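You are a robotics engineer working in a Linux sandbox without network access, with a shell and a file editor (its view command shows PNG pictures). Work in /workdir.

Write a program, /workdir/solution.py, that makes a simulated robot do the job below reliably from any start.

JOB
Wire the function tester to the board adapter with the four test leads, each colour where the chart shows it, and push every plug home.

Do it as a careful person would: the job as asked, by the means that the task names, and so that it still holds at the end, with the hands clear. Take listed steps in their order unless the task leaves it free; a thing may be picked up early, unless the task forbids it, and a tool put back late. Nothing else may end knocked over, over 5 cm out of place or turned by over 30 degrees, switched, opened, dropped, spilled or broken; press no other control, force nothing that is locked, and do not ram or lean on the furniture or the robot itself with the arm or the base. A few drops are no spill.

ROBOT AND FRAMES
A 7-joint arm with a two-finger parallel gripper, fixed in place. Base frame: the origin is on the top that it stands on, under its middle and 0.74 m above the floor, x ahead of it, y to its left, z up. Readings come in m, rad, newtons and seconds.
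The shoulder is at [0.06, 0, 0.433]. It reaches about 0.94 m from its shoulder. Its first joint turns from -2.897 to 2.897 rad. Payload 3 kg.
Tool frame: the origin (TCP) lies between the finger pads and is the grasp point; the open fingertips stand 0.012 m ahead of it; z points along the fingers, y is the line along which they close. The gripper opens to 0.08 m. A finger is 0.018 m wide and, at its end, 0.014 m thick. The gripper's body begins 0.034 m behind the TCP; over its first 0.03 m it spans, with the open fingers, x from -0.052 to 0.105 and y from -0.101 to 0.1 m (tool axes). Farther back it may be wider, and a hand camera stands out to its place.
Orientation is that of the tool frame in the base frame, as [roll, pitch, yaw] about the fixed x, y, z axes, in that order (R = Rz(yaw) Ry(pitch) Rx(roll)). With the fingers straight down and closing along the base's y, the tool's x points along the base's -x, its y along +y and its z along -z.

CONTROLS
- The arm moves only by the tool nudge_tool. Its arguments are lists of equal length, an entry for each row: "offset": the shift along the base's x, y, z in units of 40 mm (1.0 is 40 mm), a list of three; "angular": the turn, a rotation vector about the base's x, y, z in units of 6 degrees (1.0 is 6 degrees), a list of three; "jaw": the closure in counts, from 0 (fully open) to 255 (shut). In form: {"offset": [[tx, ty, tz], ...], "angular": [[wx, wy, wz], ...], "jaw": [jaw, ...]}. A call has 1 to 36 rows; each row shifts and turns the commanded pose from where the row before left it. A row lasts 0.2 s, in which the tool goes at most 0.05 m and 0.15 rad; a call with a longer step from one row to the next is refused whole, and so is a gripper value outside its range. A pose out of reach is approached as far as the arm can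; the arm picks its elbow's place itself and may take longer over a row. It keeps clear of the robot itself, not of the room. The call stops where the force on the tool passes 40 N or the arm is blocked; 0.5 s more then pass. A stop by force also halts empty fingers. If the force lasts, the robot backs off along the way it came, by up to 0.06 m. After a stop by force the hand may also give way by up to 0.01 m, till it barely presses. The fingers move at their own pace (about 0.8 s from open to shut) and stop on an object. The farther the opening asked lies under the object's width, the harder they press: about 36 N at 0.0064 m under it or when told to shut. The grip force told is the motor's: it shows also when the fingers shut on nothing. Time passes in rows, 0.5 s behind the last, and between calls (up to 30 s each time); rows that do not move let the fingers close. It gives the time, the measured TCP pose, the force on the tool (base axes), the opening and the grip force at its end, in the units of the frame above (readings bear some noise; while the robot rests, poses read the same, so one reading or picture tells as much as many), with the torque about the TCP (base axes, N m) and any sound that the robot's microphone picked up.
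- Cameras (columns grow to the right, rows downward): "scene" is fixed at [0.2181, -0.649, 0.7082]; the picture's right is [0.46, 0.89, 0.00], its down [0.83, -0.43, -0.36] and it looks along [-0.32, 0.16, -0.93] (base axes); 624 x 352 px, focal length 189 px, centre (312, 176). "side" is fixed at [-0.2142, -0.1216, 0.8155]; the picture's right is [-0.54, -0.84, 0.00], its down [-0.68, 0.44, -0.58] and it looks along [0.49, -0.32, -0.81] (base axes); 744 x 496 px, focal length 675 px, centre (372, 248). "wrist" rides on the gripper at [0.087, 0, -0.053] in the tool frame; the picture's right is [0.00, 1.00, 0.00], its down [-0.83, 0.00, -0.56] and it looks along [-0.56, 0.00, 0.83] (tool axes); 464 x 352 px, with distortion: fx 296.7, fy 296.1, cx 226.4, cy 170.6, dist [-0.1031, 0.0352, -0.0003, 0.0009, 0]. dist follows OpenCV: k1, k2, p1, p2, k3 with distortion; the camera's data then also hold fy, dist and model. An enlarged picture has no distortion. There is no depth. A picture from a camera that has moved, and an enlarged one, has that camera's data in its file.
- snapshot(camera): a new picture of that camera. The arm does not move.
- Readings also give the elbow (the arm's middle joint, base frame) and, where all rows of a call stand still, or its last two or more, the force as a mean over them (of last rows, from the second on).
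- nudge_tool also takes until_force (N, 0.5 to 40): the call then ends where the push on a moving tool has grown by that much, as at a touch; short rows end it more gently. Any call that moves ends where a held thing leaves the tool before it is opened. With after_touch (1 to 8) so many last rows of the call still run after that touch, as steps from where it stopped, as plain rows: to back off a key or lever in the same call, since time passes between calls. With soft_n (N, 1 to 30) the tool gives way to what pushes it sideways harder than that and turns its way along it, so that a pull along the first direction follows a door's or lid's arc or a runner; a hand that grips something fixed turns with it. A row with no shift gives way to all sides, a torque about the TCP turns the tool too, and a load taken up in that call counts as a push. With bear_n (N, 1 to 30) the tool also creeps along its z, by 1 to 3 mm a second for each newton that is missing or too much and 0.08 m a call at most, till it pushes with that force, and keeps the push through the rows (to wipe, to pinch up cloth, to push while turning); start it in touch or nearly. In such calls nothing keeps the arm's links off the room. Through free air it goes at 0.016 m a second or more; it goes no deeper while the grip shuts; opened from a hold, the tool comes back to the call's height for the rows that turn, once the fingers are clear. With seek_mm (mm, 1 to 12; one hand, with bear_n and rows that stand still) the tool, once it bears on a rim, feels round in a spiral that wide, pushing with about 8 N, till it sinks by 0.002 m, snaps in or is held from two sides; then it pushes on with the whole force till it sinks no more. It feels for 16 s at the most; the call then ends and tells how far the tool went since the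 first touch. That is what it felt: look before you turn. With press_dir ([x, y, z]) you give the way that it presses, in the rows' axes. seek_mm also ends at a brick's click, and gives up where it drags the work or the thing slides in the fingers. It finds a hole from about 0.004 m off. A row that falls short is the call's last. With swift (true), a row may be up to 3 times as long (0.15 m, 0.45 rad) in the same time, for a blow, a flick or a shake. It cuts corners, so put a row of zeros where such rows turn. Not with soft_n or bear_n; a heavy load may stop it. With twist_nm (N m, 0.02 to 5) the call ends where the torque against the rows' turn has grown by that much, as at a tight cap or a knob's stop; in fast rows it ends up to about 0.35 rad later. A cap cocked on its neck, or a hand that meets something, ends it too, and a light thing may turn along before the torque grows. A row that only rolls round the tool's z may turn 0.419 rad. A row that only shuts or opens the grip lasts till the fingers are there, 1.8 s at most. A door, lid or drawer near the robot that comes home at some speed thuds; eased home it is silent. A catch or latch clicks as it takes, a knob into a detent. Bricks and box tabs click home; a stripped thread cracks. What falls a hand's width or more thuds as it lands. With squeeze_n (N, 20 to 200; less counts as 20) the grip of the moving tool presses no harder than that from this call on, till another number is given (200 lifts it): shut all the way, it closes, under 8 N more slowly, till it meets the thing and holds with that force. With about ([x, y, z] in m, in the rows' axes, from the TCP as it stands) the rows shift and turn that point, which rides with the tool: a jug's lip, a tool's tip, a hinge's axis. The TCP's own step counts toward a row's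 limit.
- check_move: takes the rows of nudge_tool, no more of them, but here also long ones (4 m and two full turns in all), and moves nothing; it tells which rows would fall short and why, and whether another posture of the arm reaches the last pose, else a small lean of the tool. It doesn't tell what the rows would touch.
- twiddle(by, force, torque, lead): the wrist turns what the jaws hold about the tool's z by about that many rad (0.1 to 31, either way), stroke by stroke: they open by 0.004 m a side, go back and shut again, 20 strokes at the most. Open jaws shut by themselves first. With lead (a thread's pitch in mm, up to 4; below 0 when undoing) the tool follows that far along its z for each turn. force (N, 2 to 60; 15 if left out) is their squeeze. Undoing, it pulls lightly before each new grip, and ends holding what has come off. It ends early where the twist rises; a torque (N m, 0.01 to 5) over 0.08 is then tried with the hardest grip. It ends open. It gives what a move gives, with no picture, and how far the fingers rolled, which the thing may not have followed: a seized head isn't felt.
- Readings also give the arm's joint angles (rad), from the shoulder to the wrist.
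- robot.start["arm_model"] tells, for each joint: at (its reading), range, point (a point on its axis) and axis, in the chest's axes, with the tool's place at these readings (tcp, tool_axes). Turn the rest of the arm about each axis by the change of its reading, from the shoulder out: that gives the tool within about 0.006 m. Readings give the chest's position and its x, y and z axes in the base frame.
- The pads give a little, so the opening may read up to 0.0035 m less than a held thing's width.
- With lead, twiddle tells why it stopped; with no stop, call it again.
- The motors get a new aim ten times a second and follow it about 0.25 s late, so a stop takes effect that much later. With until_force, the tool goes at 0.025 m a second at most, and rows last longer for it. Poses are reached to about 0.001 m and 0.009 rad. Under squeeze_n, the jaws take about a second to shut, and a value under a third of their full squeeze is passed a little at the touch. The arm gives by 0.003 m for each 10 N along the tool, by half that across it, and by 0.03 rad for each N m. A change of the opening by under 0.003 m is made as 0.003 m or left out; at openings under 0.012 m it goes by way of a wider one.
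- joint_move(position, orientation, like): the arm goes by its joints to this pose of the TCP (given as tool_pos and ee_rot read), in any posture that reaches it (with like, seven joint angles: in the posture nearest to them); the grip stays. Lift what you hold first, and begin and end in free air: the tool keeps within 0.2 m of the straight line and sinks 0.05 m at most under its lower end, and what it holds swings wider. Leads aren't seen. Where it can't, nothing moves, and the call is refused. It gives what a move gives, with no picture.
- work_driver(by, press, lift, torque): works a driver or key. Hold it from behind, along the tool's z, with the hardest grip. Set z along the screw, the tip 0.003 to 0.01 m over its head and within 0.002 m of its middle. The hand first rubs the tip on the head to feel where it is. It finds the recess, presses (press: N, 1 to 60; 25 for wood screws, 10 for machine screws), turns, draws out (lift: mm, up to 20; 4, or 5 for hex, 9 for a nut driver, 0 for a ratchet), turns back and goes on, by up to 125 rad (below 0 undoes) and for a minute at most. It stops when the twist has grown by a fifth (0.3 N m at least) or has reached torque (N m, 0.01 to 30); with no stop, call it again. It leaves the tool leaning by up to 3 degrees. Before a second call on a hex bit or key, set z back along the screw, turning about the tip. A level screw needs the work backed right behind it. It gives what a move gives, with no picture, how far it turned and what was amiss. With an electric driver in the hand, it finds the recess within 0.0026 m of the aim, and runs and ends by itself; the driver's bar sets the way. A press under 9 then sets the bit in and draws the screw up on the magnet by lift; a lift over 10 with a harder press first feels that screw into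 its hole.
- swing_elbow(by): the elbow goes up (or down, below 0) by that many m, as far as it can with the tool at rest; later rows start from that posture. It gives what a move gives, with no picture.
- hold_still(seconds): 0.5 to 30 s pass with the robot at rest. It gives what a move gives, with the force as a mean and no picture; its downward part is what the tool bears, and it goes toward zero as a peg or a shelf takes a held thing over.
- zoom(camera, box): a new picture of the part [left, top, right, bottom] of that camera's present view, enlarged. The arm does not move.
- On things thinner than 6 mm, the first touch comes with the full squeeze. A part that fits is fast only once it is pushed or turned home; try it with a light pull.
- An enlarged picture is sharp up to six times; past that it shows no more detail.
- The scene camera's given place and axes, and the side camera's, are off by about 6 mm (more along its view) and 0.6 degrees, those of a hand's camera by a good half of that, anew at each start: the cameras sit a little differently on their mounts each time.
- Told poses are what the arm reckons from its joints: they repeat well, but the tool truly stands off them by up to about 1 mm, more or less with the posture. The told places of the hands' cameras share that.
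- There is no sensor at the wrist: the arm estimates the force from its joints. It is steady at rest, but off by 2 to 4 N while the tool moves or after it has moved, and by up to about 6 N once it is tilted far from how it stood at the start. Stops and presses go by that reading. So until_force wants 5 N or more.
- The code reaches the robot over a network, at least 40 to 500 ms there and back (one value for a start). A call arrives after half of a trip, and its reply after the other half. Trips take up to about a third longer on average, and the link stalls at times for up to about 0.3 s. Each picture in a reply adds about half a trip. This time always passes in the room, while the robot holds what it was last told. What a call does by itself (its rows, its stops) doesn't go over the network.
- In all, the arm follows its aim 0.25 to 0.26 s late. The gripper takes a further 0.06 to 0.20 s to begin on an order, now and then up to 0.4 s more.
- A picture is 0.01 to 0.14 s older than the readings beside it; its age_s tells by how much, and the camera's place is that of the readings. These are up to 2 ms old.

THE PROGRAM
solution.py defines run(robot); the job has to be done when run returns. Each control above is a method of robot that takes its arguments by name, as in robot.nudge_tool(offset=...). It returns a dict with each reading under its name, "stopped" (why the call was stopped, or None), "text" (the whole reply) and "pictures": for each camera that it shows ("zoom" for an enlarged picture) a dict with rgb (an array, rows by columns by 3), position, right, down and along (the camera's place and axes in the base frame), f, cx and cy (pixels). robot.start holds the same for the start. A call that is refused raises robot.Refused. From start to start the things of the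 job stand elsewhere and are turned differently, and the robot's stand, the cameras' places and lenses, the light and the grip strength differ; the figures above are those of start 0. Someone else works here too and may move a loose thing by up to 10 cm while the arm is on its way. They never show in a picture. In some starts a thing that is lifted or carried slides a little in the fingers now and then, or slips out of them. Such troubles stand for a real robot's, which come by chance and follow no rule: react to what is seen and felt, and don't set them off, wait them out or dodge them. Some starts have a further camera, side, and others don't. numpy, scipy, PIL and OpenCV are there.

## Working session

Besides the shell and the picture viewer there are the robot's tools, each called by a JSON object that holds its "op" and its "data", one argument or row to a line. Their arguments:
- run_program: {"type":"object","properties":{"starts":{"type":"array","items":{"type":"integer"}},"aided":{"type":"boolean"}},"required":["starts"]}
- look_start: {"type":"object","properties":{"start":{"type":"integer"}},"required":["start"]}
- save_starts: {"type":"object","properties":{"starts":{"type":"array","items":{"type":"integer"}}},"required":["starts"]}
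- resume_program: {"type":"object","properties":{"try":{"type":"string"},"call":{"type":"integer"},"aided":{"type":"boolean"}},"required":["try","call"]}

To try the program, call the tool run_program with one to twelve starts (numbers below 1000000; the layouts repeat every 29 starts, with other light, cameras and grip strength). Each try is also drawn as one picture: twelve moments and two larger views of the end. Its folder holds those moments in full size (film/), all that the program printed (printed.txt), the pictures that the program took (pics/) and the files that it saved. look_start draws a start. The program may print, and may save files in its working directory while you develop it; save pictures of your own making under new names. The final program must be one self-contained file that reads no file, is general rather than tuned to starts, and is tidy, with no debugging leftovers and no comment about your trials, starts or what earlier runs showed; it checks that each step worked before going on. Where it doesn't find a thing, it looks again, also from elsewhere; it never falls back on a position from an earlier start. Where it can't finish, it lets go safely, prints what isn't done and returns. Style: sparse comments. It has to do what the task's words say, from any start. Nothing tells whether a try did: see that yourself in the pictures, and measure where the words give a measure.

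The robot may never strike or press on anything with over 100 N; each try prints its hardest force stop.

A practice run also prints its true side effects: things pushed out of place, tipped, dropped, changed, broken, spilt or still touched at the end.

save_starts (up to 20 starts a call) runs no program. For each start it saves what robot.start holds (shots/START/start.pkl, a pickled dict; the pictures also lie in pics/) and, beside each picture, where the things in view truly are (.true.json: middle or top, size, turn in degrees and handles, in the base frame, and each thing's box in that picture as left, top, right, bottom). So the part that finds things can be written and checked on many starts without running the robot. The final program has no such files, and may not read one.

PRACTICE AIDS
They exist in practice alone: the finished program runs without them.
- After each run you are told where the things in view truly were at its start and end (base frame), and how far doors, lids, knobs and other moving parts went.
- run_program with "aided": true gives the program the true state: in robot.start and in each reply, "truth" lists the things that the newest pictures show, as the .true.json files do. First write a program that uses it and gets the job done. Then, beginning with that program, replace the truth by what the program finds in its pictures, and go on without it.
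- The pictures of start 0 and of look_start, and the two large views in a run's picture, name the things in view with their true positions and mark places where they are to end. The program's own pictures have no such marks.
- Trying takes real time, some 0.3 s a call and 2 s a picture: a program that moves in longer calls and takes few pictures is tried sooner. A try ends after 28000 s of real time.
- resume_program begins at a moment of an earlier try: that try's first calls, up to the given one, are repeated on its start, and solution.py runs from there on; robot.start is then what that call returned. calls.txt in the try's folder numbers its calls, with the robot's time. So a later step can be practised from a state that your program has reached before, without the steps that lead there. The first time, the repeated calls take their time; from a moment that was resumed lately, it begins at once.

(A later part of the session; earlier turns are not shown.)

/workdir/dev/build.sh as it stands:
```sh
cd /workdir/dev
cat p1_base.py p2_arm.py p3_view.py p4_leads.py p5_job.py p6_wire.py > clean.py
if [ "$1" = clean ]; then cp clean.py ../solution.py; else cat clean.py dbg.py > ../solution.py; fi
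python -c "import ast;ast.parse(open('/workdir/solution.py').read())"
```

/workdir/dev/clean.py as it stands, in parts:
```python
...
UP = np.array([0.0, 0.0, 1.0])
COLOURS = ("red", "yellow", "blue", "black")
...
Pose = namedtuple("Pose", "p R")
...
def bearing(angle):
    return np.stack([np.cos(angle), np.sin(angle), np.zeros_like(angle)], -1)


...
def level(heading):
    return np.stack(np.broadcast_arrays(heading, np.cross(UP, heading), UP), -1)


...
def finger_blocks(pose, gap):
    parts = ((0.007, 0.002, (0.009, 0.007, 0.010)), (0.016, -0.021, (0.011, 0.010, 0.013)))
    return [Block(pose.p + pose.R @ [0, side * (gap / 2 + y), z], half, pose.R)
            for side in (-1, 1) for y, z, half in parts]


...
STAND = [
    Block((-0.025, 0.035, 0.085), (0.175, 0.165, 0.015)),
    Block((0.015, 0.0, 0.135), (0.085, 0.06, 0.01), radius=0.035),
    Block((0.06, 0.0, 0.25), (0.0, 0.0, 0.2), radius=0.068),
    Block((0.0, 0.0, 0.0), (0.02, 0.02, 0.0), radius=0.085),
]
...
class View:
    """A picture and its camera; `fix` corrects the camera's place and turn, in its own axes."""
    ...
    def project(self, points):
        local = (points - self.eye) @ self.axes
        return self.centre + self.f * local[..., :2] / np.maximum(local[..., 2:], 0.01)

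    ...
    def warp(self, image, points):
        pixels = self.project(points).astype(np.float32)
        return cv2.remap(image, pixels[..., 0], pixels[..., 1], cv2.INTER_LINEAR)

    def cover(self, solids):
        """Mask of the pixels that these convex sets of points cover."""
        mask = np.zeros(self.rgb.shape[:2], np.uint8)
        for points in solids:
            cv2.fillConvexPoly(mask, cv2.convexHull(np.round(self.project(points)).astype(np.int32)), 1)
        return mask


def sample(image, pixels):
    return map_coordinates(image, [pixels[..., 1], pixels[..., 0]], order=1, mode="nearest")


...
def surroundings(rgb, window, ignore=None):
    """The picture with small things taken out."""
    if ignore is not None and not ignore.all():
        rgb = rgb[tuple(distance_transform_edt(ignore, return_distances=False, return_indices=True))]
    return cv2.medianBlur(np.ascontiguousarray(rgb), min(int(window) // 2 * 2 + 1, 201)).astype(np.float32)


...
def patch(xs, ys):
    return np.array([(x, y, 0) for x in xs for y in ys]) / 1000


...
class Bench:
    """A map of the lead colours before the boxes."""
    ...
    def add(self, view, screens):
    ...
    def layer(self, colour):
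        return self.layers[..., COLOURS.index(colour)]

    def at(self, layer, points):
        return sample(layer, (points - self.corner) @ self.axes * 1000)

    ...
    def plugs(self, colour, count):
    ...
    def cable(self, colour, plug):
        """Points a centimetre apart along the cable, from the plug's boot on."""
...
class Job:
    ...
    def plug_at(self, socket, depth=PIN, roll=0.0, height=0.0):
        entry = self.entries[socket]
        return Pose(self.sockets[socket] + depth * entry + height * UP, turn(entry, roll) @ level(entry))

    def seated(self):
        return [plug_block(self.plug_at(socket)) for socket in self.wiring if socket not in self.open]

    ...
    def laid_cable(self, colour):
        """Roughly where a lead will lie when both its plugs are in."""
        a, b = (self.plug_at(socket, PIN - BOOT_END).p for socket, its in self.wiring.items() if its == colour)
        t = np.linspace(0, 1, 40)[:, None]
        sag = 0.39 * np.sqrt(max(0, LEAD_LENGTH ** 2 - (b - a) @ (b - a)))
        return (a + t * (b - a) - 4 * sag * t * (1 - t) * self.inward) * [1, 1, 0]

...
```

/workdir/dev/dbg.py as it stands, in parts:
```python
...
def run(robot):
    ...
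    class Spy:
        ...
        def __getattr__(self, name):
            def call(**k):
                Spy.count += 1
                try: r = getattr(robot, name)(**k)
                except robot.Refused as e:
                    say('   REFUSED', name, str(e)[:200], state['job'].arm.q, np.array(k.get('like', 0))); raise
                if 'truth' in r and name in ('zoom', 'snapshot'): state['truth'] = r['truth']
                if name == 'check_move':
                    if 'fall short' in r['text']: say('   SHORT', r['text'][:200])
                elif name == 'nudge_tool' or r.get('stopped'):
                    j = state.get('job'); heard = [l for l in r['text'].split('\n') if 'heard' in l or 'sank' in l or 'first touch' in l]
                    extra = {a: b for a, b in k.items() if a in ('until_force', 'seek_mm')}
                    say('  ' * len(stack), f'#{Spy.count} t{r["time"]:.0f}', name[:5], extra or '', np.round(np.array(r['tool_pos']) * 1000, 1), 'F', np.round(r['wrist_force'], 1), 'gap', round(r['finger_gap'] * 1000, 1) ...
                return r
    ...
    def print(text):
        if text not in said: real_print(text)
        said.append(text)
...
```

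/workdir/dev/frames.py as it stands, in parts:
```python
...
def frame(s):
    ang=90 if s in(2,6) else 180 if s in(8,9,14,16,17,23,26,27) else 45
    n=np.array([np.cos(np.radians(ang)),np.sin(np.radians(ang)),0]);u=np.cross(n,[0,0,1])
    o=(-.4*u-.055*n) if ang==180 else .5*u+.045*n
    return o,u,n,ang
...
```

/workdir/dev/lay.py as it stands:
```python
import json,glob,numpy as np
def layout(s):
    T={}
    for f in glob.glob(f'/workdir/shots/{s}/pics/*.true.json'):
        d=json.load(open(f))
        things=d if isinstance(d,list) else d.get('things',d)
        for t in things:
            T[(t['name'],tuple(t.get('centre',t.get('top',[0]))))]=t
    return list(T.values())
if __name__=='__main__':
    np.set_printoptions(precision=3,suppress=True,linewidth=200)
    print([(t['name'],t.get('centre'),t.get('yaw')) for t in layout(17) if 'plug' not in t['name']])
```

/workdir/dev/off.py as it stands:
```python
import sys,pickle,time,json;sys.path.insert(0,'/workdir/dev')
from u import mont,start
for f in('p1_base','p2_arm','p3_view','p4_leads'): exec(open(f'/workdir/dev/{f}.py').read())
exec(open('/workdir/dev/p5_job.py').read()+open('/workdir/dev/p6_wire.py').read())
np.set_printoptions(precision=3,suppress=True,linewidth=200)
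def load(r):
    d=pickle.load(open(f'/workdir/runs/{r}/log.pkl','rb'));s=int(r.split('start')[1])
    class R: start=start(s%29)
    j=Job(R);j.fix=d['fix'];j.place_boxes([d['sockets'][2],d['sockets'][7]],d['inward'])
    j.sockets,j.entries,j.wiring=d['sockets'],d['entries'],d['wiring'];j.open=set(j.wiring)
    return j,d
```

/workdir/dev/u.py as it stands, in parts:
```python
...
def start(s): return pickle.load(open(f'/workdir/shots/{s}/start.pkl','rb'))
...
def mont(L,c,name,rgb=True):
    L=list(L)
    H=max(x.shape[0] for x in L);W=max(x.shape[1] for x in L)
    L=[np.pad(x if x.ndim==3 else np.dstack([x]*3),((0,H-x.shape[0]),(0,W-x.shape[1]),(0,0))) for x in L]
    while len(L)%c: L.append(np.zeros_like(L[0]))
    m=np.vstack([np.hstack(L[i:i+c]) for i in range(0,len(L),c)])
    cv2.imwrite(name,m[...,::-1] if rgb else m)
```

View /workdir/v/m.png

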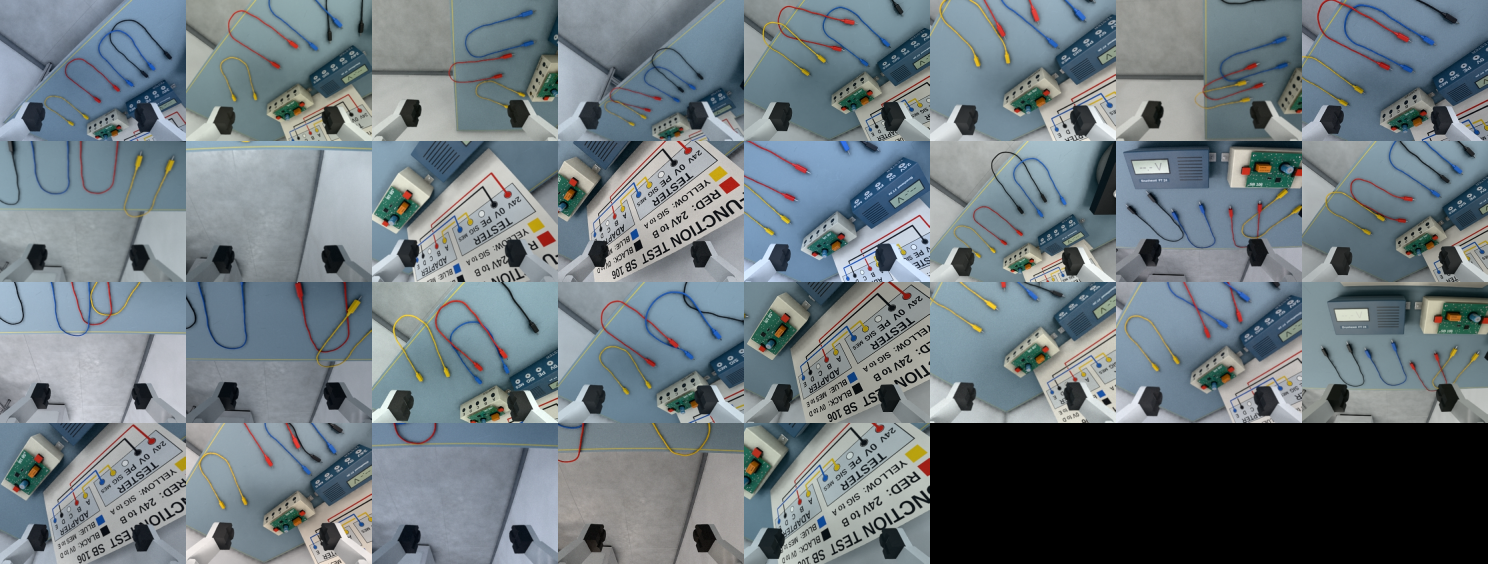

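```bash
cd /workdir && ls runs/014_start17 | grep -v map; sed -n '/connect (3/,/survey/p;/connect (5,(0,P\[299/,/survey/p' runs/014_start17/trace.txt | grep -A30 "> enter" | grep "#\|review\|press" | sed -e 's/stopped in row \([0-9]*\): the force on the tool changed by as much as was.\{0,5\}/STOP\1 /; s/nudge //; s/until_force/uf/; s/  */ /g' | cut -c1-150; python - <<'E'
exec(open('/workdir/dev/off.py').read())
j,d=load('014_start17')
print(d['sockets'][[0,3,5,9]],d['entries'][[0,5]])
for e in d['log'][-2:]:
    for x in e['truth']:
        if 'plug' in x['name']: print(x['name'],x['centre'],{k:v for k,v in x.items() if k not in('name','centre','box')})
E
```

```text
calls.txt
film
film.png
log.pkl
pics
printed.txt
solution.py
trace.txt
 #143 t263 {'uf': 10} [ 107.9 -495.3 48.8] F [-2. 1.5 1.2] gap 12.0 
 #144 t265 {'uf': 8} [ 97.9 -495.3 48.3] F [-0.4 1.2 -0.7] gap 12.0 
 #145 t269 {'uf': 7} [ 87.8 -495.2 48.9] F [-1.6 1.4 -1.1] gap 12.0 STOP13 
 #146 t273 {'uf': 23.0} [ 83.3 -494.7 49.3] F [-0.6 1.7 0.9] gap 12.0 STOP17 
 #147 t277 {'uf': 32.0} [ 83.1 -494.6 49.4] F [-1.6 0.2 -0.5] gap 12.0 STOP17 
 #148 t279 [ 82.8 -495.8 48.2] F [-2.9 0.7 -0.3] gap 20.2 
 #149 t281 [ 96. -496.6 107.9] F [-2.1 0.9 -1.2] gap 20.2 
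> review 
 #150 t282 [ 96.8 -496.3 107.5] F [-2.1 1.9 -0.9] gap 79.5 
 > note_review (3,0.005848,0.8595)
 > press_again 
 #154 t288 [ 52.6 -535.6 204.3] F [0. 0.3 0.8] gap 22.1 
 #157 t293 [ 86. -495.5 66.5] F [-3.3 0.9 -0.3] gap 22.1 
 #158 t295 {'uf': 8} [ 85.8 -496.1 46. ] F [-3.2 1.1 0.2] gap 22.1 
 #159 t296 [ 85.7 -495.6 46. ] F [-3.3 1.6 0.1] gap 12.0 
 #160 t300 {'uf': 23.0} [ 82.1 -495.2 46.5] F [-1.9 0.8 -0.5] gap 12.0 STOP16 
 #161 t305 {'uf': 32.0} [ 77.7 -494.9 46.8] F [0. 0.9 1. ] gap 12.0 STOP21 ['heard: snap']
 #162 t307 [ 77.8 -496. 45.8] F [-1.8 1.3 -1.1] gap 19.9 
 #163 t309 [ 96.5 -496.1 106.7] F [-1.5 0.2 -2.4] gap 19.9 
> review 
 #164 t311 [ 96.4 -496.2 106.5] F [-2.8 0.9 -2.1] gap 80.1 
 > note_review (3,0.01453,0.8644)
 > note_review (4,0.01468,0.8969)
 #222 t413 [ 150.5 -690.7 343.6] F [-0.6 2.2 3. ] gap 28.3 
 #242 t448 {'uf': 10} [ 107.1 -345.5 45.4] F [-3. 0.7 0.6] gap 12.3 
 #243 t450 {'uf': 8} [ 97. -345.5 46. ] F [-2.1 0.4 -1.4] gap 12.3 
 #244 t452 {'uf': 7} [ 91.1 -345.2 46.4] F [-1.7 0.6 -0.3] gap 12.3 STOP7 
 #245 t453 [ 94.1 -345.6 46.3] F [-3. 0.7 -1. ] gap 12.3 
 #246 t460 {'seek_mm': 5} [ 84.9 -345.2 47.6] F [-0.7 0.2 -1.1] gap 12.3 stopped in row 5: it sank and bears again, or is held from two sides; ['the t
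 #247 t464 {'uf': 23.0} [ 84.9 -345. 47.8] F [-0.9 -0.1 -2. ] gap 12.3 STOP11 
 #248 t468 {'uf': 32.0} [ 84.8 -344.9 48. ] F [-1.8 0.4 -1.9] gap 12.3 STOP15 
 #249 t469 [ 84.5 -345.1 47.9] F [-2.1 -0.2 -0.1] gap 20.2 
 #250 t471 [ 100. -345.1 107.4] F [-2.9 0.6 -2.6] gap 20.2 
> review 
 #251 t473 [ 100. -345.2 107.3] F [-2.4 1.2 -2.5] gap 80.1 
 > note_review (5,0.007949,0.8982)
 > press_again 
 #255 t479 [ 57. -247.4 204. ] F [-0.6 -0.4 1.2] gap 22.1 
 #258 t483 [ 84. -345.4 65.9] F [-2.8 0.7 0.8] gap 22.1 
 #259 t485 {'uf': 8} [ 84. -345.4 45.7] F [-3.2 0.5 0.9] gap 22.1 
 #260 t486 [ 84. -345.3 45.7] F [-3. 0.5 1.1] gap 12.0 
 #261 t491 {'uf': 23.0} [ 77.5 -344.8 46.7] F [-2.1 -0.6 -1.2] gap 12.0 STOP18 ['heard: snap']
 #262 t493 [ 77.7 -345.9 46. ] F [-2.7 0.5 -1.9] gap 19.9 
 #263 t495 [ 96.2 -346.7 106.5] F [-2.4 0.7 -2.4] gap 19.9 
> review 
 #264 t496 [ 96.2 -346.7 106.3] F [-2.2 0.8 -2.6] gap 80.1 
 > note_review (5,0.01505,0.9089)
 > note_review (9,0.01419,0.9292)
[[ 0.055 -0.615  0.036]
 [ 0.055 -0.495  0.036]
 [ 0.055 -0.345  0.036]
 [ 0.055 -0.185  0.036]] [[-1.     0.001  0.   ]
 [-1.     0.001  0.   ]]
red test plug [0.07, -0.615, 0.036] {'size': [0.013, 0.013, 0.059], 'yaw': 90.0, 'tilt': 90, 'foot_top_z': [0.029, 0.043]}
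red test plug [0.07, -0.305, 0.036] {'size': [0.013, 0.013, 0.059], 'yaw': 90.0, 'tilt': 90, 'foot_top_z': [0.029, 0.043]}
black test plug [0.07, -0.225, 0.036] {'size': [0.013, 0.013, 0.059], 'yaw': 90.0, 'tilt': 90, 'foot_top_z': [0.028, 0.044]}
black test plug [0.07, -0.575, 0.036] {'size': [0.013, 0.013, 0.059], 'yaw': 90.0, 'tilt': 90, 'foot_top_z': [0.03, 0.043]}
yellow test plug [0.071, -0.495, 0.036] {'size': [0.013, 0.013, 0.059], 'yaw': 90.0, 'tilt': 91, 'foot_top_z': [0.029, 0.043]}
yellow test plug [0.072, -0.345, 0.036] {'size': [0.013, 0.013, 0.059], 'yaw': 90.0, 'tilt': 91, 'foot_top_z': [0.029, 0.043]}
blue test plug [0.071, -0.455, 0.036] {'size': [0.013, 0.013, 0.059], 'yaw': 90.0, 'tilt': 90, 'foot_top_z': [0.029, 0.043]}
blue test plug [0.071, -0.185, 0.036] {'size': [0.013, 0.013, 0.059], 'yaw': 90.0, 'tilt': 91, 'foot_top_z': [0.027, 0.045]}
red test plug [0.07, -0.615, 0.036] {'size': [0.013, 0.013, 0.059], 'yaw': 90.0, 'tilt': 90, 'foot_top_z': [0.029, 0.043]}
red test plug [0.07, -0.305, 0.036] {'size': [0.013, 0.013, 0.059], 'yaw': 90.0, 'tilt': 90, 'foot_top_z': [0.029, 0.043]}
black test plug [0.07, -0.225, 0.036] {'size': [0.013, 0.013, 0.059], 'yaw': 90.0, 'tilt': 90, 'foot_top_z': [0.028, 0.044]}
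black test plug [0.07, -0.575, 0.036] {'size': [0.013, 0.013, 0.059], 'yaw': 90.0, 'tilt': 90, 'foot_top_z': [0.03, 0.043]}
yellow test plug [0.071, -0.495, 0.036] {'size': [0.013, 0.013, 0.059], 'yaw': 90.0, 'tilt': 91, 'foot_top_z': [0.029, 0.043]}
yellow test plug [0.072, -0.345, 0.036] {'size': [0.013, 0.013, 0.059], 'yaw': 90.0, 'tilt': 91, 'foot_top_z': [0.029, 0.043]}
blue test plug [0.071, -0.455, 0.036] {'size': [0.013, 0.013, 0.059], 'yaw': 90.0, 'tilt': 90, 'foot_top_z': [0.029, 0.043]}
blue test plug [0.071, -0.185, 0.036] {'size': [0.013, 0.013, 0.059], 'yaw': 90.0, 'tilt': 91, 'foot_top_z': [0.027, 0.045]}
```

```bash
cd /workdir && cat > dev/t6.py <<'E'
exec(open('/workdir/dev/off.py').read())
for r in sys.argv[1:]:
    j,d=load(r);H={}
    for n,e in enumerate(d['log']):
        for x in e['truth'] or []:
            if 'plug' not in x['name']: continue
            c=np.array(x['centre']);k=np.linalg.norm(d['sockets']-.0155*d['entries']-c,axis=1)
            if k.min()<.012:
                s=int(k.argmin());v=round(float((d['sockets'][s]-c)@d['entries'][s]*1000),1)
                if not H.get(s) or H[s][-1][1]!=v: H.setdefault(s,[]).append((n,v))
    print(r);[print(' ',s,H[s]) for s in sorted(H)]
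E
python dev/t6.py 014_start17 014_start0 014_start6; grep -h "snap" runs/014_start{0,6,17}/trace.txt | sed -e 's/stopped in row \([0-9]*\): the force on the tool changed by as much as was.\{0,5\}/STOP\1 /; s/nudge //; s/until_force/uf/; s/  */ /g' | cut -c1-120
```

```text
014_start17
  0 [(59, 15.3)]
  1 [(70, 15.3)]
  3 [(27, 23.2), (28, 16.2)]
  4 [(22, 15.2), (51, 16.2)]
  5 [(40, 22.1), (41, 16.1), (51, 17.1)]
  6 [(47, 15.1)]
  8 [(75, 15.0)]
  9 [(17, 16.0)]
014_start0
  0 [(22, 16.5), (91, 15.8), (101, 16.5)]
  1 [(92, 15.8), (101, 17.2)]
  3 [(27, 16.5)]
  4 [(69, 16.5)]
  5 [(32, 16.4)]
  6 [(17, 16.3)]
  9 [(37, 16.3)]
014_start6
  0 [(22, 22.6), (23, 15.7)]
  4 [(34, 15.2)]
  5 [(45, 15.6)]
  6 [(17, 15.5)]
  9 [(29, 15.2)]
 #68 t94 {'uf': 23.0} [ 435.4 -404.7 46.8] F [ 0.4 -1.6 0.1] gap 12.0 STOP25 ['heard: snap']
 #104 t148 {'seek_mm': 5} [ 218. -187.7 47.2] F [-0.9 -0.6 -0.7] gap 12.0 stopped in row 5: it sank and bears again, or 
 #140 t201 {'uf': 23.0} [ 300.6 -270.5 46.4] F [-0.5 1.3 0.4] gap 12.0 STOP20 ['heard: snap']
 #174 t253 {'uf': 23.0} [ 406.8 -376.7 46.6] F [ 1.8 -0.5 -0.2] gap 12.0 STOP24 ['heard: snap']
 #211 t306 {'seek_mm': 5} [ 520.6 -489.1 47.6] F [-1.7 0. 0.5] gap 12.0 stopped in row 5: it sank and bears again, or is
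 #459 t694 {'seek_mm': 5} [ 328.2 -299.8 46.9] F [-0.8 -0.4 0.4] gap 12.0 stopped in row 5: it sank and bears again, or 
 #603 t924 {'seek_mm': 5} [ 240.7 -217.8 51.8] F [-0.3 1.8 2. ] gap 11.8 stopped in row 5: it sank and bears again, or i
 #68 t97 {'uf': 23.0} [595.1 21.9 46. ] F [-0.5 -2.9 -0.6] gap 12.4 STOP23 ['heard: snap']
 #118 t180 {'uf': 32.0} [286.1 22.2 47.4] F [1.5 1.2 2.1] gap 12.4 STOP18 ['heard: snap']
 #156 t238 {'uf': 20.30186325519872} [715. 20.8 46.3] F [ 2. -3.6 0.2] gap 12.2 STOP20 ['heard: snap']
 #190 t290 {'uf': 23.0} [445.1 21.7 46.2] F [ 0.8 -4.1 -0.5] gap 12.2 STOP21 ['heard: snap']
 #242 t364 {'uf': 16.202142459273492} [555. 21.6 45.6] F [ 0.5 -2.7 0.2] gap 12.4 STOP16 ['heard: snap']
 #75 t146 {'uf': 17.801722948621872} [ 77.7 -189.6 45.2] F [-0.7 0.1 -3.7] gap 12.0 STOP14 ['heard: snap']
 #111 t210 {'uf': 23.0} [ 77.6 -454.9 46.5] F [-0.7 1.6 -1.3] gap 12.0 STOP21 ['heard: snap']
 #161 t305 {'uf': 32.0} [ 77.7 -494.9 46.8] F [0. 0.9 1. ] gap 12.0 STOP21 ['heard: snap']
 #261 t491 {'uf': 23.0} [ 77.5 -344.8 46.7] F [-2.1 -0.6 -1.2] gap 12.0 STOP18 ['heard: snap']
 #303 t568 {'uf': 18.60157302957395} [ 77. -304.7 45.9] F [ 0. 0.5 -1.3] gap 12.0 STOP15 ['heard: snap']
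 #392 t733 {'uf': 23.0} [ 77.2 -614.6 46.8] F [ 1.1 0.1 -1. ] gap 12.0 STOP20 ['heard: snap']
 #471 t872 {'seek_mm': 5} [ 77. -574.8 47.4] F [ 0.5 0.5 -0.7] gap 12.0 stopped in row 5: it sank and bears again, or is
 #511 t941 {'seek_mm': 5} [ 77.9 -227.5 46.5] F [ 0.1 0.8 -2.6] gap 12.0 stopped in row 5: it sank and bears again, or i
```

```bash
cd /workdir && sed -n 67,70p runs/014_start6/calls.txt | cut -c1-150; cat > solution.py <<'E'
import numpy as np,re
def run(robot):
    p0=np.array(robot.start['tool_pos'])
    def go(d,**k):
        r=robot.nudge_tool(offset=[[0,d/40,0]]+[[0,0,0]]*3,angular=[[0,0,0]]*4,jaw=[255]*4,**k)
        print(f"{(r['tool_pos'][1]-p0[1])*1000:.1f}/{r['wrist_force'][1]:.1f}",*re.findall('heard:.*',r['text']),end=' | ')
    for i in range(6): go(1)
    print()
    for i in range(26): go(-.6)
    print()
    for i in range(22): go(.8)
E
```

```text
67 91.2 s nudge_tool
68 96.6 s nudge_tool
69 98.0 s nudge_tool
70 99.7 s nudge_tool
```

{"op": "resume_program", "data": {
  "try": "014_start6",
  "call": 68
}}

```text
start 6: the program ran to its end; ended at 178 s after 54 calls; force stops 0; side effects: rig red lead b is still touched; picture: runs/015_start6/film.png
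truly, at the start (base frame, m): red test lead middle [0.635, -0.232, 0.004]; red test plug middle [0.52, -0.135, 0.007], turned 28.0 degrees; red test plug middle [0.617, -0.083, 0.007], turned 28.0 degrees; black test lead middle [0.253, -0.193, 0.003]; black test plug middle [0.171, -0.068, 0.007], turned 12.0 degrees; black test plug middle [0.278, -0.045, 0.007], turned 12.0 degrees; yellow test lead middle [0.702, -0.271, 0.002]; yellow test plug middle [0.603, -0.158, 0.007], turned 20.0 degrees; yellow test plug middle [0.706, -0.12, 0.007], turned 20.0 degrees; blue test lead middle [0.521, -0.167, 0.004]; blue test plug middle [0.415, -0.06, 0.007], turned 24.0 degrees; blue test plug middle [0.516, -0.016, 0.007], turned 24.0 degrees
truly, at the end (base frame, m): red test lead middle [0.62, -0.163, 0.01]; red test plug middle [0.519, -0.135, 0.007], turned 24.0 degrees; red test plug middle [0.595, 0.029, 0.036], turned 0.0 degrees; black test lead middle [0.253, -0.193, 0.003]; black test plug middle [0.171, -0.068, 0.007], turned 12.0 degrees; black test plug middle [0.278, -0.045, 0.007], turned 12.0 degrees; yellow test lead middle [0.702, -0.271, 0.002]; yellow test plug middle [0.603, -0.158, 0.007], turned 20.0 degrees; yellow test plug middle [0.706, -0.12, 0.007], turned 20.0 degrees; blue test lead middle [0.522, -0.166, 0.004]; blue test plug middle [0.415, -0.06, 0.007], turned 24.0 degrees; blue test plug middle [0.516, -0.016, 0.007], turned 24.0 degrees; wiring chart middle [0.491, 0.262, 0.133], turned 0.0 degrees
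0.0/-4.3 | 0.0/-6.3 | 0.0/-8.1 | 0.0/-9.9 | 0.1/-11.9 | 0.1/-13.6 | 
0.1/-13.6 | 0.1/-11.8 | 0.1/-9.9 | 0.1/-10.0 | 0.1/-8.1 | 0.1/-8.0 | 0.0/-6.2 | 0.0/-4.3 | 0.0/-4.3 | 0.0/-2.2 | 0.0/-2.0 | 0.0/1.0 | 0.0/3.1 | 0.0/3.0 | 0.0/4.8 | 0.0/4.9 | -0.1/7.3 | -0.1/7.3 | -0.8/7.9 | -1.8/7.9 | -2.6/8.3 | -2.6/8.2 | -3.4/8.2 | -7.7/1.8 | -7.7/2.2 | -8.8/2.4 | 
-8.8/-0.4 | -8.8/-3.3 | -8.8/-3.3 | -7.8/-3.9 | -7.0/-3.9 | -6.7/-5.0 | -6.3/-6.3 | -6.1/-6.9 | -5.8/-8.3 | -5.6/-8.8 | -5.2/-10.7 | -5.2/-10.8 | -5.0/-12.5 | -4.6/-14.0 | -4.5/-14.4 | -4.1/-16.1 | -3.8/-16.5 | 0.0/-10.6 | 0.1/-12.3 | 0.1/-12.3 | 0.1/-14.2 | 0.1/-16.2 |
```

```bash
cd /workdir && sh dev/build.sh; grep note_review runs/014_start17/trace.txt | tail -8 | tr '\n' ' '; cat > dev/t7.py <<'E'
exec(open('/workdir/dev/off.py').read())
j,d=load('014_start17')
T=[]
for e in d['log'][-2:]:
    v=View(e['picture'],e['fix']);T.append(cv2.resize(v.rgb,None,fx=1.6,fy=1.6,interpolation=cv2.INTER_CUBIC))
mont(T,2,'/workdir/v/m.png')
E
python dev/t7.py
```

```text
  > note_review (0,0.01418,0.9215)   > note_review (1,0.01484,0.6714)   > note_review (3,0.01486,0.8695)   > note_review (4,0.01403,0.8965)   > note_review (5,0.01322,0.9147)   > note_review (6,0.01379,0.9254)   > note_review (8,0.01449,0.6769)   > note_review (9,0.01324,0.9362) 
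```

View /workdir/v/m.png

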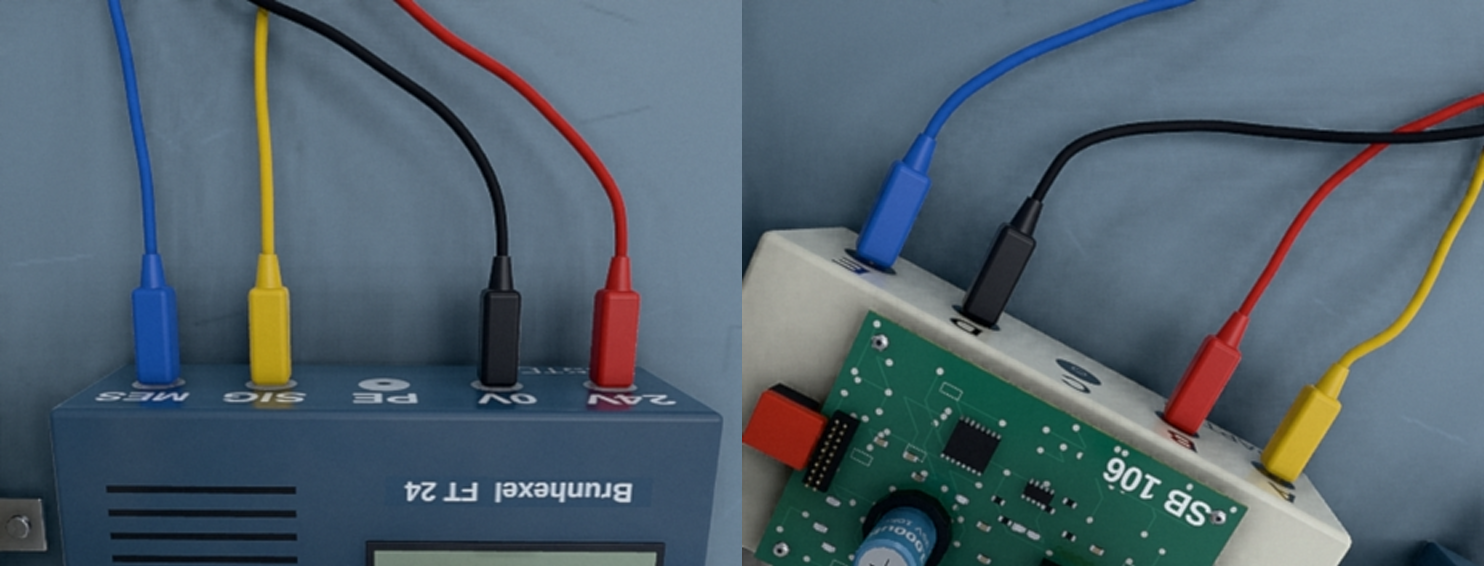

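```bash
cd /workdir && cat > dev/t8.py <<'E'
exec(open('/workdir/dev/off.py').read())
import matplotlib;matplotlib.use('Agg');import matplotlib.pyplot as plt
fig,ax=plt.subplots(2,3,figsize=(15,8))
for a,r in zip(ax.ravel(),['014_start0','014_start6','014_start17','011_start0','011_start6','011_start17']):
    j,d=load(r);S={'top':[],'ring':[],'cring':[]}
    for e in [e for e in d['log'] if e['stack'][:1]==['survey']][:60]:
        v=View(e['picture'],e['fix']);g=surroundings(v.rgb,.06*v.f/v.eye[2]);L=np.log((v.rgb+8.)/(g+8)).astype(np.float32)
        hid=v.cover(map(corners,[*STAND,*j.boxes,*finger_blocks(Pose(*e['tool']),.08)]))
        for x in e['truth']:
            if 'plug' not in x['name'] or x['centre'][2]>.009: continue
            R=level(bearing(np.radians(x['yaw']+90)));c=np.array(x['centre'])
            top=c+.005*UP+patch(range(-8,9,2),(-2,0,2))@R.T
            ring=c-.006*UP+patch(range(-8,9,2),(-16,-13,13,16))@R.T
            for k,P in (('top',top),('ring',ring)):
                px=v.project(P)
                if (px<2).any() or (px>np.array(v.rgb.shape[1::-1])-3).any() or sample(hid,px).any(): continue
                val=v.warp(L,P[None])[0]
                if 'black' in x['name']: S[k].append(np.median(val,0) if k=='top' else val[val.mean(1).argmin()])
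                elif k=='ring': S['cring'].append(val[val.mean(1).argmin()])
    for k,c in (('top','k'),('ring','g'),('cring','m')):
        A=np.array(S[k]);a.plot(A.mean(1),A[:,0]-(A[:,1]+A[:,2])/2,c+'.',ms=4)
    a.set_title(r);a.grid();a.set_xlim(-1.6,.2);a.set_ylim(-.4,.6)
plt.tight_layout();plt.savefig('/workdir/v/m.png',dpi=80)
E
python dev/t8.py
```

```text
Traceback (most recent call last):
  File "/workdir/dev/t8.py", line 2, in <module>
    import matplotlib;matplotlib.use('Agg');import matplotlib.pyplot as plt
    ^^^^^^^^^^^^^^^^^
ModuleNotFoundError: No module named 'matplotlib'
```

View /workdir/v/m.png

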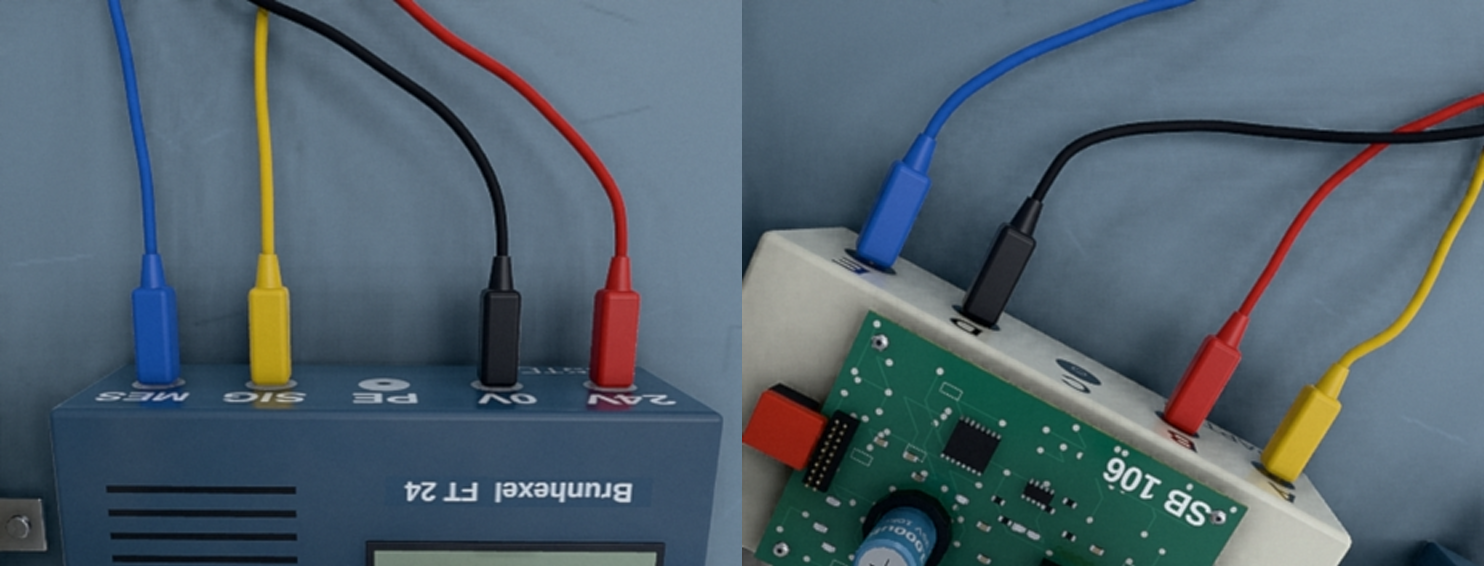

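```bash
cd /workdir && python - <<'E'
s=open('dev/t8.py').read()
s=s.replace("import matplotlib;matplotlib.use('Agg');import matplotlib.pyplot as plt\nfig,ax=plt.subplots(2,3,figsize=(15,8))\n","ax=np.full((6,250,360,3),255,np.uint8)\n").replace("ax.ravel()","ax")
s=s[:s.index("    for k,c in (('top'")]+'''    px=lambda x,y:(int((x+1.6)*200),int((.7-y)*250))
    for x in (-1.5,-1,-.5,0): cv2.line(a,px(x,-1),px(x,1),(200,200,200))
    for y in (-.2,0,.2,.4,.6): cv2.line(a,px(-2,y),px(1,y),(200,200,200) if y else (100,100,100))
    for k,c in (('top',(0,0,0)),('ring',(0,160,0)),('cring',(255,0,255))):
        for q in S[k]: cv2.circle(a,px(q.mean(),q[0]-(q[1]+q[2])/2),2,c,-1)
mont(ax,3,'/workdir/v/m.png')
'''
open('dev/t8.py','w').write(s)
E
python dev/t8.py
```

```text
(no output)
```

View /workdir/v/m.png

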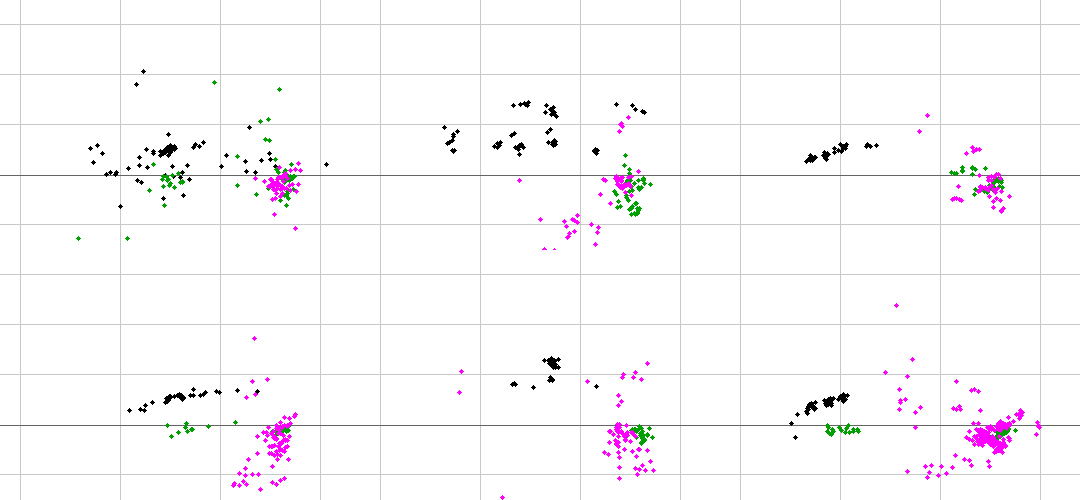

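```bash
cd /workdir && cat dev/frames.py | head -30; cat > dev/t9.py <<'E'
exec(open('/workdir/dev/off.py').read())
T=[]
for r,k in (('014_start0',13),('014_start17',13),('014_start6',4)):
    j,d=load(r);b=Bench(j.origin,j.inward);im=cv2.imread(f'/workdir/runs/{r}/map{k:02d}.png')
    for c in COLOURS:
        cv2.polylines(im,[np.round((j.laid_cable(c)-b.corner)@b.axes*1000-[130,50]).astype(np.int32)],False,(0,160,0),1)
    T.append(im[70:380,270:780])
mont(T,3,'/workdir/v/m.png',rgb=False)
E
python dev/t9.py
```

```text
import sys;sys.path.insert(0,'/workdir/dev')
from lay import *
import cv2
np.set_printoptions(precision=2,suppress=True,linewidth=200)
def frame(s):
    ang=90 if s in(2,6) else 180 if s in(8,9,14,16,17,23,26,27) else 45
    n=np.array([np.cos(np.radians(ang)),np.sin(np.radians(ang)),0]);u=np.cross(n,[0,0,1])
    o=(-.4*u-.055*n) if ang==180 else .5*u+.045*n
    return o,u,n,ang
if __name__=='__main__':
  ims={45:None,90:None,180:None}
  col=dict(red=(0,0,255),yellow=(0,190,230),blue=(255,80,0),black=(0,0,0))
  for k in ims: 
    ims[k]=np.full((520,1300,3),255,np.uint8);cv2.rectangle(ims[k],(650-250,100),(650+245,0),(100,100,100),2)
  cnt=[]
  for s in range(29):
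    o,u,n,ang=frame(s);P=[t for t in layout(s) if 'plug' in t['name']];cnt.append(len(P))
    px=lambda p:(int(650+1000*(p-o)@u),int(100-1000*(p-o)@n))
    for t in P:
        c=np.array(t['centre']);a=np.radians(t['yaw']+90);h=np.array([np.cos(a),np.sin(a),0])
        if h@n<0:h=-h
        cv2.arrowedLine(ims[ang],px(c-.03*h),px(c+.03*h),col[t['name'].split()[0]],2)
        cv2.putText(ims[ang],str(s),px(c-.045*h),0,.4,(0,0,0))
    cv2.polylines(ims[ang],[np.array([px(np.array([x,y,0])) for x,y in((-.2,-.13),(.15,-.13),(.15,.2),(-.2,.2))])],True,(0,150,0),2)
  print(cnt)
  cv2.imwrite('/workdir/v/m.png',np.vstack([ims[45][:420],ims[90][:420],ims[180][:420]]))
```

View /workdir/v/m.png

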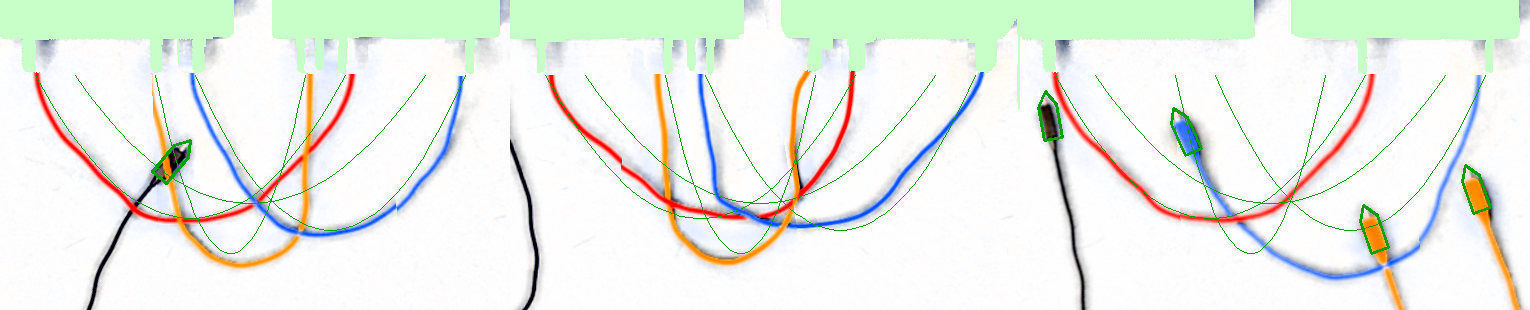

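```bash
cd /workdir && cat > dev/t10.py <<'E'
import sys;sys.path.insert(0,'/workdir/dev')
from frames import *
from itertools import permutations,combinations
U=np.r_[-.215+.04*np.arange(5),.055+.04*np.arange(5)]
W=dict(red=(0,6),black=(1,8),yellow=(3,5),blue=(4,9))
def arc(c):
    a,b=(np.array([U[k],-.045]) for k in W[c]);d=b[0]-a[0];t=np.linspace(0,1,60)[:,None]
    h=.54*np.sqrt(.48**2-d*d);o=.47*(d-.16)
    P=[a,a+[o,-h],b+[-o,-h],b]
    return (1-t)**3*P[0]+3*t*(1-t)**2*P[1]+3*t*t*(1-t)*P[2]+t**3*P[3]
for s in range(29):
    o,u,n,ang=frame(s);P={c:[] for c in W}
    for t in layout(s):
        if 'plug' in t['name']:
            c=np.array(t['centre']);P[t['name'].split()[0]].append(np.array([(c-o)@u,(c-o)@n-.007]))
    D={(a,b):[np.linalg.norm(arc(a)-p,axis=1).min() for p in P[b]] for a in W for b in W if a!=b}
    cost=lambda a,b:sum(np.clip((.06-d)/.04,0,1) for d in D[a,b])+100*(ang==180 and b=='blue' and a in('red','black'))
    best=min(permutations(W),key=lambda o:sum(cost(*p) for p in combinations(o,2)))
    print(s,ang,' '.join(c[:3] for c in best),[f'{a[:3]}>{b[:3]} {d*1000:.0f}' for a,b in combinations(best,2) for d in D[a,b] if d<.04], sum(map(len,P.values())))
E
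python dev/t10.py | tr -d "'"
```

```text
0 45 red yel blu bla [red>bla 1, yel>blu 27] 8
1 45 red yel blu bla [red>bla 2, yel>blu 35] 8
2 90 red blu bla yel [red>bla 3] 8
3 45 red blu bla yel [red>blu 31, red>bla 35, blu>yel 9] 8
4 45 red blu yel bla [red>bla 21, blu>yel 18] 8
5 45 red yel blu bla [red>yel 28, red>blu 36, red>bla 13, yel>blu 39] 8
6 90 red blu yel bla [red>bla 27, blu>yel 7] 8
7 45 red blu bla yel [red>bla 15, blu>yel 23] 8
8 180 blu bla red yel [blu>yel 30, bla>red 40] 8
9 180 yel blu red bla [yel>blu 26, yel>red 38] 8
10 45 red blu bla yel [red>bla 4, blu>yel 10] 8
11 45 bla red yel blu [bla>red 15, bla>blu 4] 8
12 45 red yel blu bla [red>blu 12, red>bla 7] 8
13 45 blu bla red yel [blu>yel 18, bla>red 14] 8
14 180 blu red yel bla [blu>red 28, blu>yel 19, red>bla 23] 8
15 45 blu red bla yel [blu>yel 12, red>bla 34] 8
16 180 blu red yel bla [blu>yel 11, red>yel 6] 8
17 180 blu red bla yel [] 8
18 45 red blu yel bla [red>blu 17, red>bla 26, blu>yel 3] 8
19 45 red blu yel bla [red>bla 7, blu>yel 12] 8
20 45 red yel blu bla [red>bla 30, yel>blu 37] 8
21 45 red bla yel blu [red>bla 4, red>blu 30, bla>yel 40, bla>blu 13] 8
22 45 blu bla red yel [blu>red 25, blu>yel 27] 8
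23 180 blu red yel bla [blu>red 3, blu>yel 6, red>bla 36] 8
24 45 red yel blu bla [red>blu 7, red>bla 35] 8
25 45 red blu bla yel [red>bla 15] 8
26 180 blu red yel bla [blu>yel 20, red>yel 26, red>bla 33] 8
27 180 blu red yel bla [blu>red 21, blu>yel 15, blu>yel 3, red>bla 1] 8
28 45 red yel blu bla [red>bla 2, yel>blu 26] 8
```

```bash
cd /workdir && cat > dev/t11.py <<'E'
# dataset of first inserts and drags
exec(open('/workdir/dev/off.py').read())
import re
out=[]
for r in ('014_start0','014_start6','014_start17','011_start0','011_start6','011_start17'):
    j,d=load(r);groups=[];prev=False
    # one group of pictures per survey
    lines=open(f'/workdir/runs/{r}/trace.txt').read().split('> survey')[1:]
    acts=[]
    for L in lines:
        m=re.search(r'^> (connect|drag) (.*)',L,re.M);acts.append((m.group(1),m.group(2),'!' in L) if m else None)
    G=[]
    for e in d['log']:
        s=e['stack'][:1]==['survey']
        if s and not prev: G.append([])
        if s: G[-1].append(e)
        prev=s
    # drags leave no picture between surveys: split by the bench position
    S=[]
    for g in G:
        k=0
        while k<len(g):
            t0=json.dumps(sorted((x['name'],x['centre']) for e in g[k:k+3] for x in e['truth'] if 'plug' in x['name']))
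            S.append(g[k:k+3]);k+=3
    def plugs_of(g):
        P={}
        for e in g:
            for x in e['truth']:
                if 'plug' in x['name'] and x['centre'][2]<.02: P[(x['name'].split()[0],tuple(np.round(x['centre'][:2],2)))]=x
        return P
    B=[]
    for g in S:
        if len(g)<3: continue
        u=[(View(e['picture']).eye-j.origin)@j.along for e in g]
        if abs(u[1])>.08 or abs(u[0])<.2: continue
        b=Bench(j.origin,j.inward);j.open=g[0]['open']
        for e in g: b.add(View(e['picture'],e['fix']),[*STAND,*j.boxes,*j.seated(),*finger_blocks(Pose(*e['tool']),.08)])
        B.append((b,g[0]['open']))
    print(r,len(B),len(acts))
    for k,a in enumerate(acts[:min(len(B)-1,16)]):
        if not a or a[2]: continue
        (b0,o0),(b1,o1)=B[k],B[k+1]
        nums=[float(x) for x in re.findall(r'-?\d+\.?\d*',a[1])]
        n=lambda o,c:sum(j.wiring[s]==c for s in o)
        if a[0]=='connect':
            s=int(nums[0]);c=j.wiring[s]
            if n(o0,c)!=2: continue
            p=np.array([float(x) for x in re.search(r'P\[(.*?)\]',a[1]).group(1).split(',')])/1000
            P=sorted(b0.plugs(c,2),key=lambda q:np.linalg.norm(q.p-p));Q=b1.plugs(c,1)
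            if len(P)==2 and Q: out.append(dict(kind='in',r=r,k=k+1,plugs=[tuple(q) for q in P],cables=[b0.cable(c,q) for q in P],goal=tuple(j.plug_at(s)),after=[tuple(Q[0])],acable=b1.cable(c,Q[0]),frame=(j.origin,j.inward)))
        else:
            g=np.array(nums[:3])/1000;sh=np.array(nums[3:6])
            c=max(COLOURS,key=lambda c:b0.at(b0.layer(c),g[None])[0])
            P=b0.plugs(c,n(o0,c));Q=b1.plugs(c,n(o1,c))
            if not P or len(Q)<len(P): continue
            C=[b0.cable(c,q) for q in P];D=[np.linalg.norm((x-g)[:,:2],axis=1) for x in C]
            i=min(range(len(P)),key=lambda i:D[i].min()+.0001*D[i].argmin())
            out.append(dict(kind='drag',r=r,k=k+1,plugs=[tuple(P[i])],cables=[C[i][:D[i].argmin()+1]],shift=sh,after=[tuple(q) for q in Q],acable=None,frame=(j.origin,j.inward)))
pickle.dump(out,open('/workdir/dev/moves.pkl','wb'));print([(o['kind'],o['r'][2:3]+o['r'][9:],o['k']) for o in out])
E
python dev/t11.py
```

```text
014_start0 29 29
014_start6 28 28
014_start17 6 14
011_start0 23 24
011_start6 17 17
011_start17 8 24
[('in', '40', 1), ('in', '40', 3), ('in', '40', 5), ('drag', '40', 6), ('drag', '40', 11), ('drag', '40', 13), ('drag', '40', 14), ('drag', '40', 15), ('in', '46', 1), ('in', '46', 3), ('drag', '46', 12), ('in', '10', 1), ('in', '10', 2), ('in', '16', 1), ('in', '16', 2), ('in', '16', 3), ('in', '16', 4)]
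```

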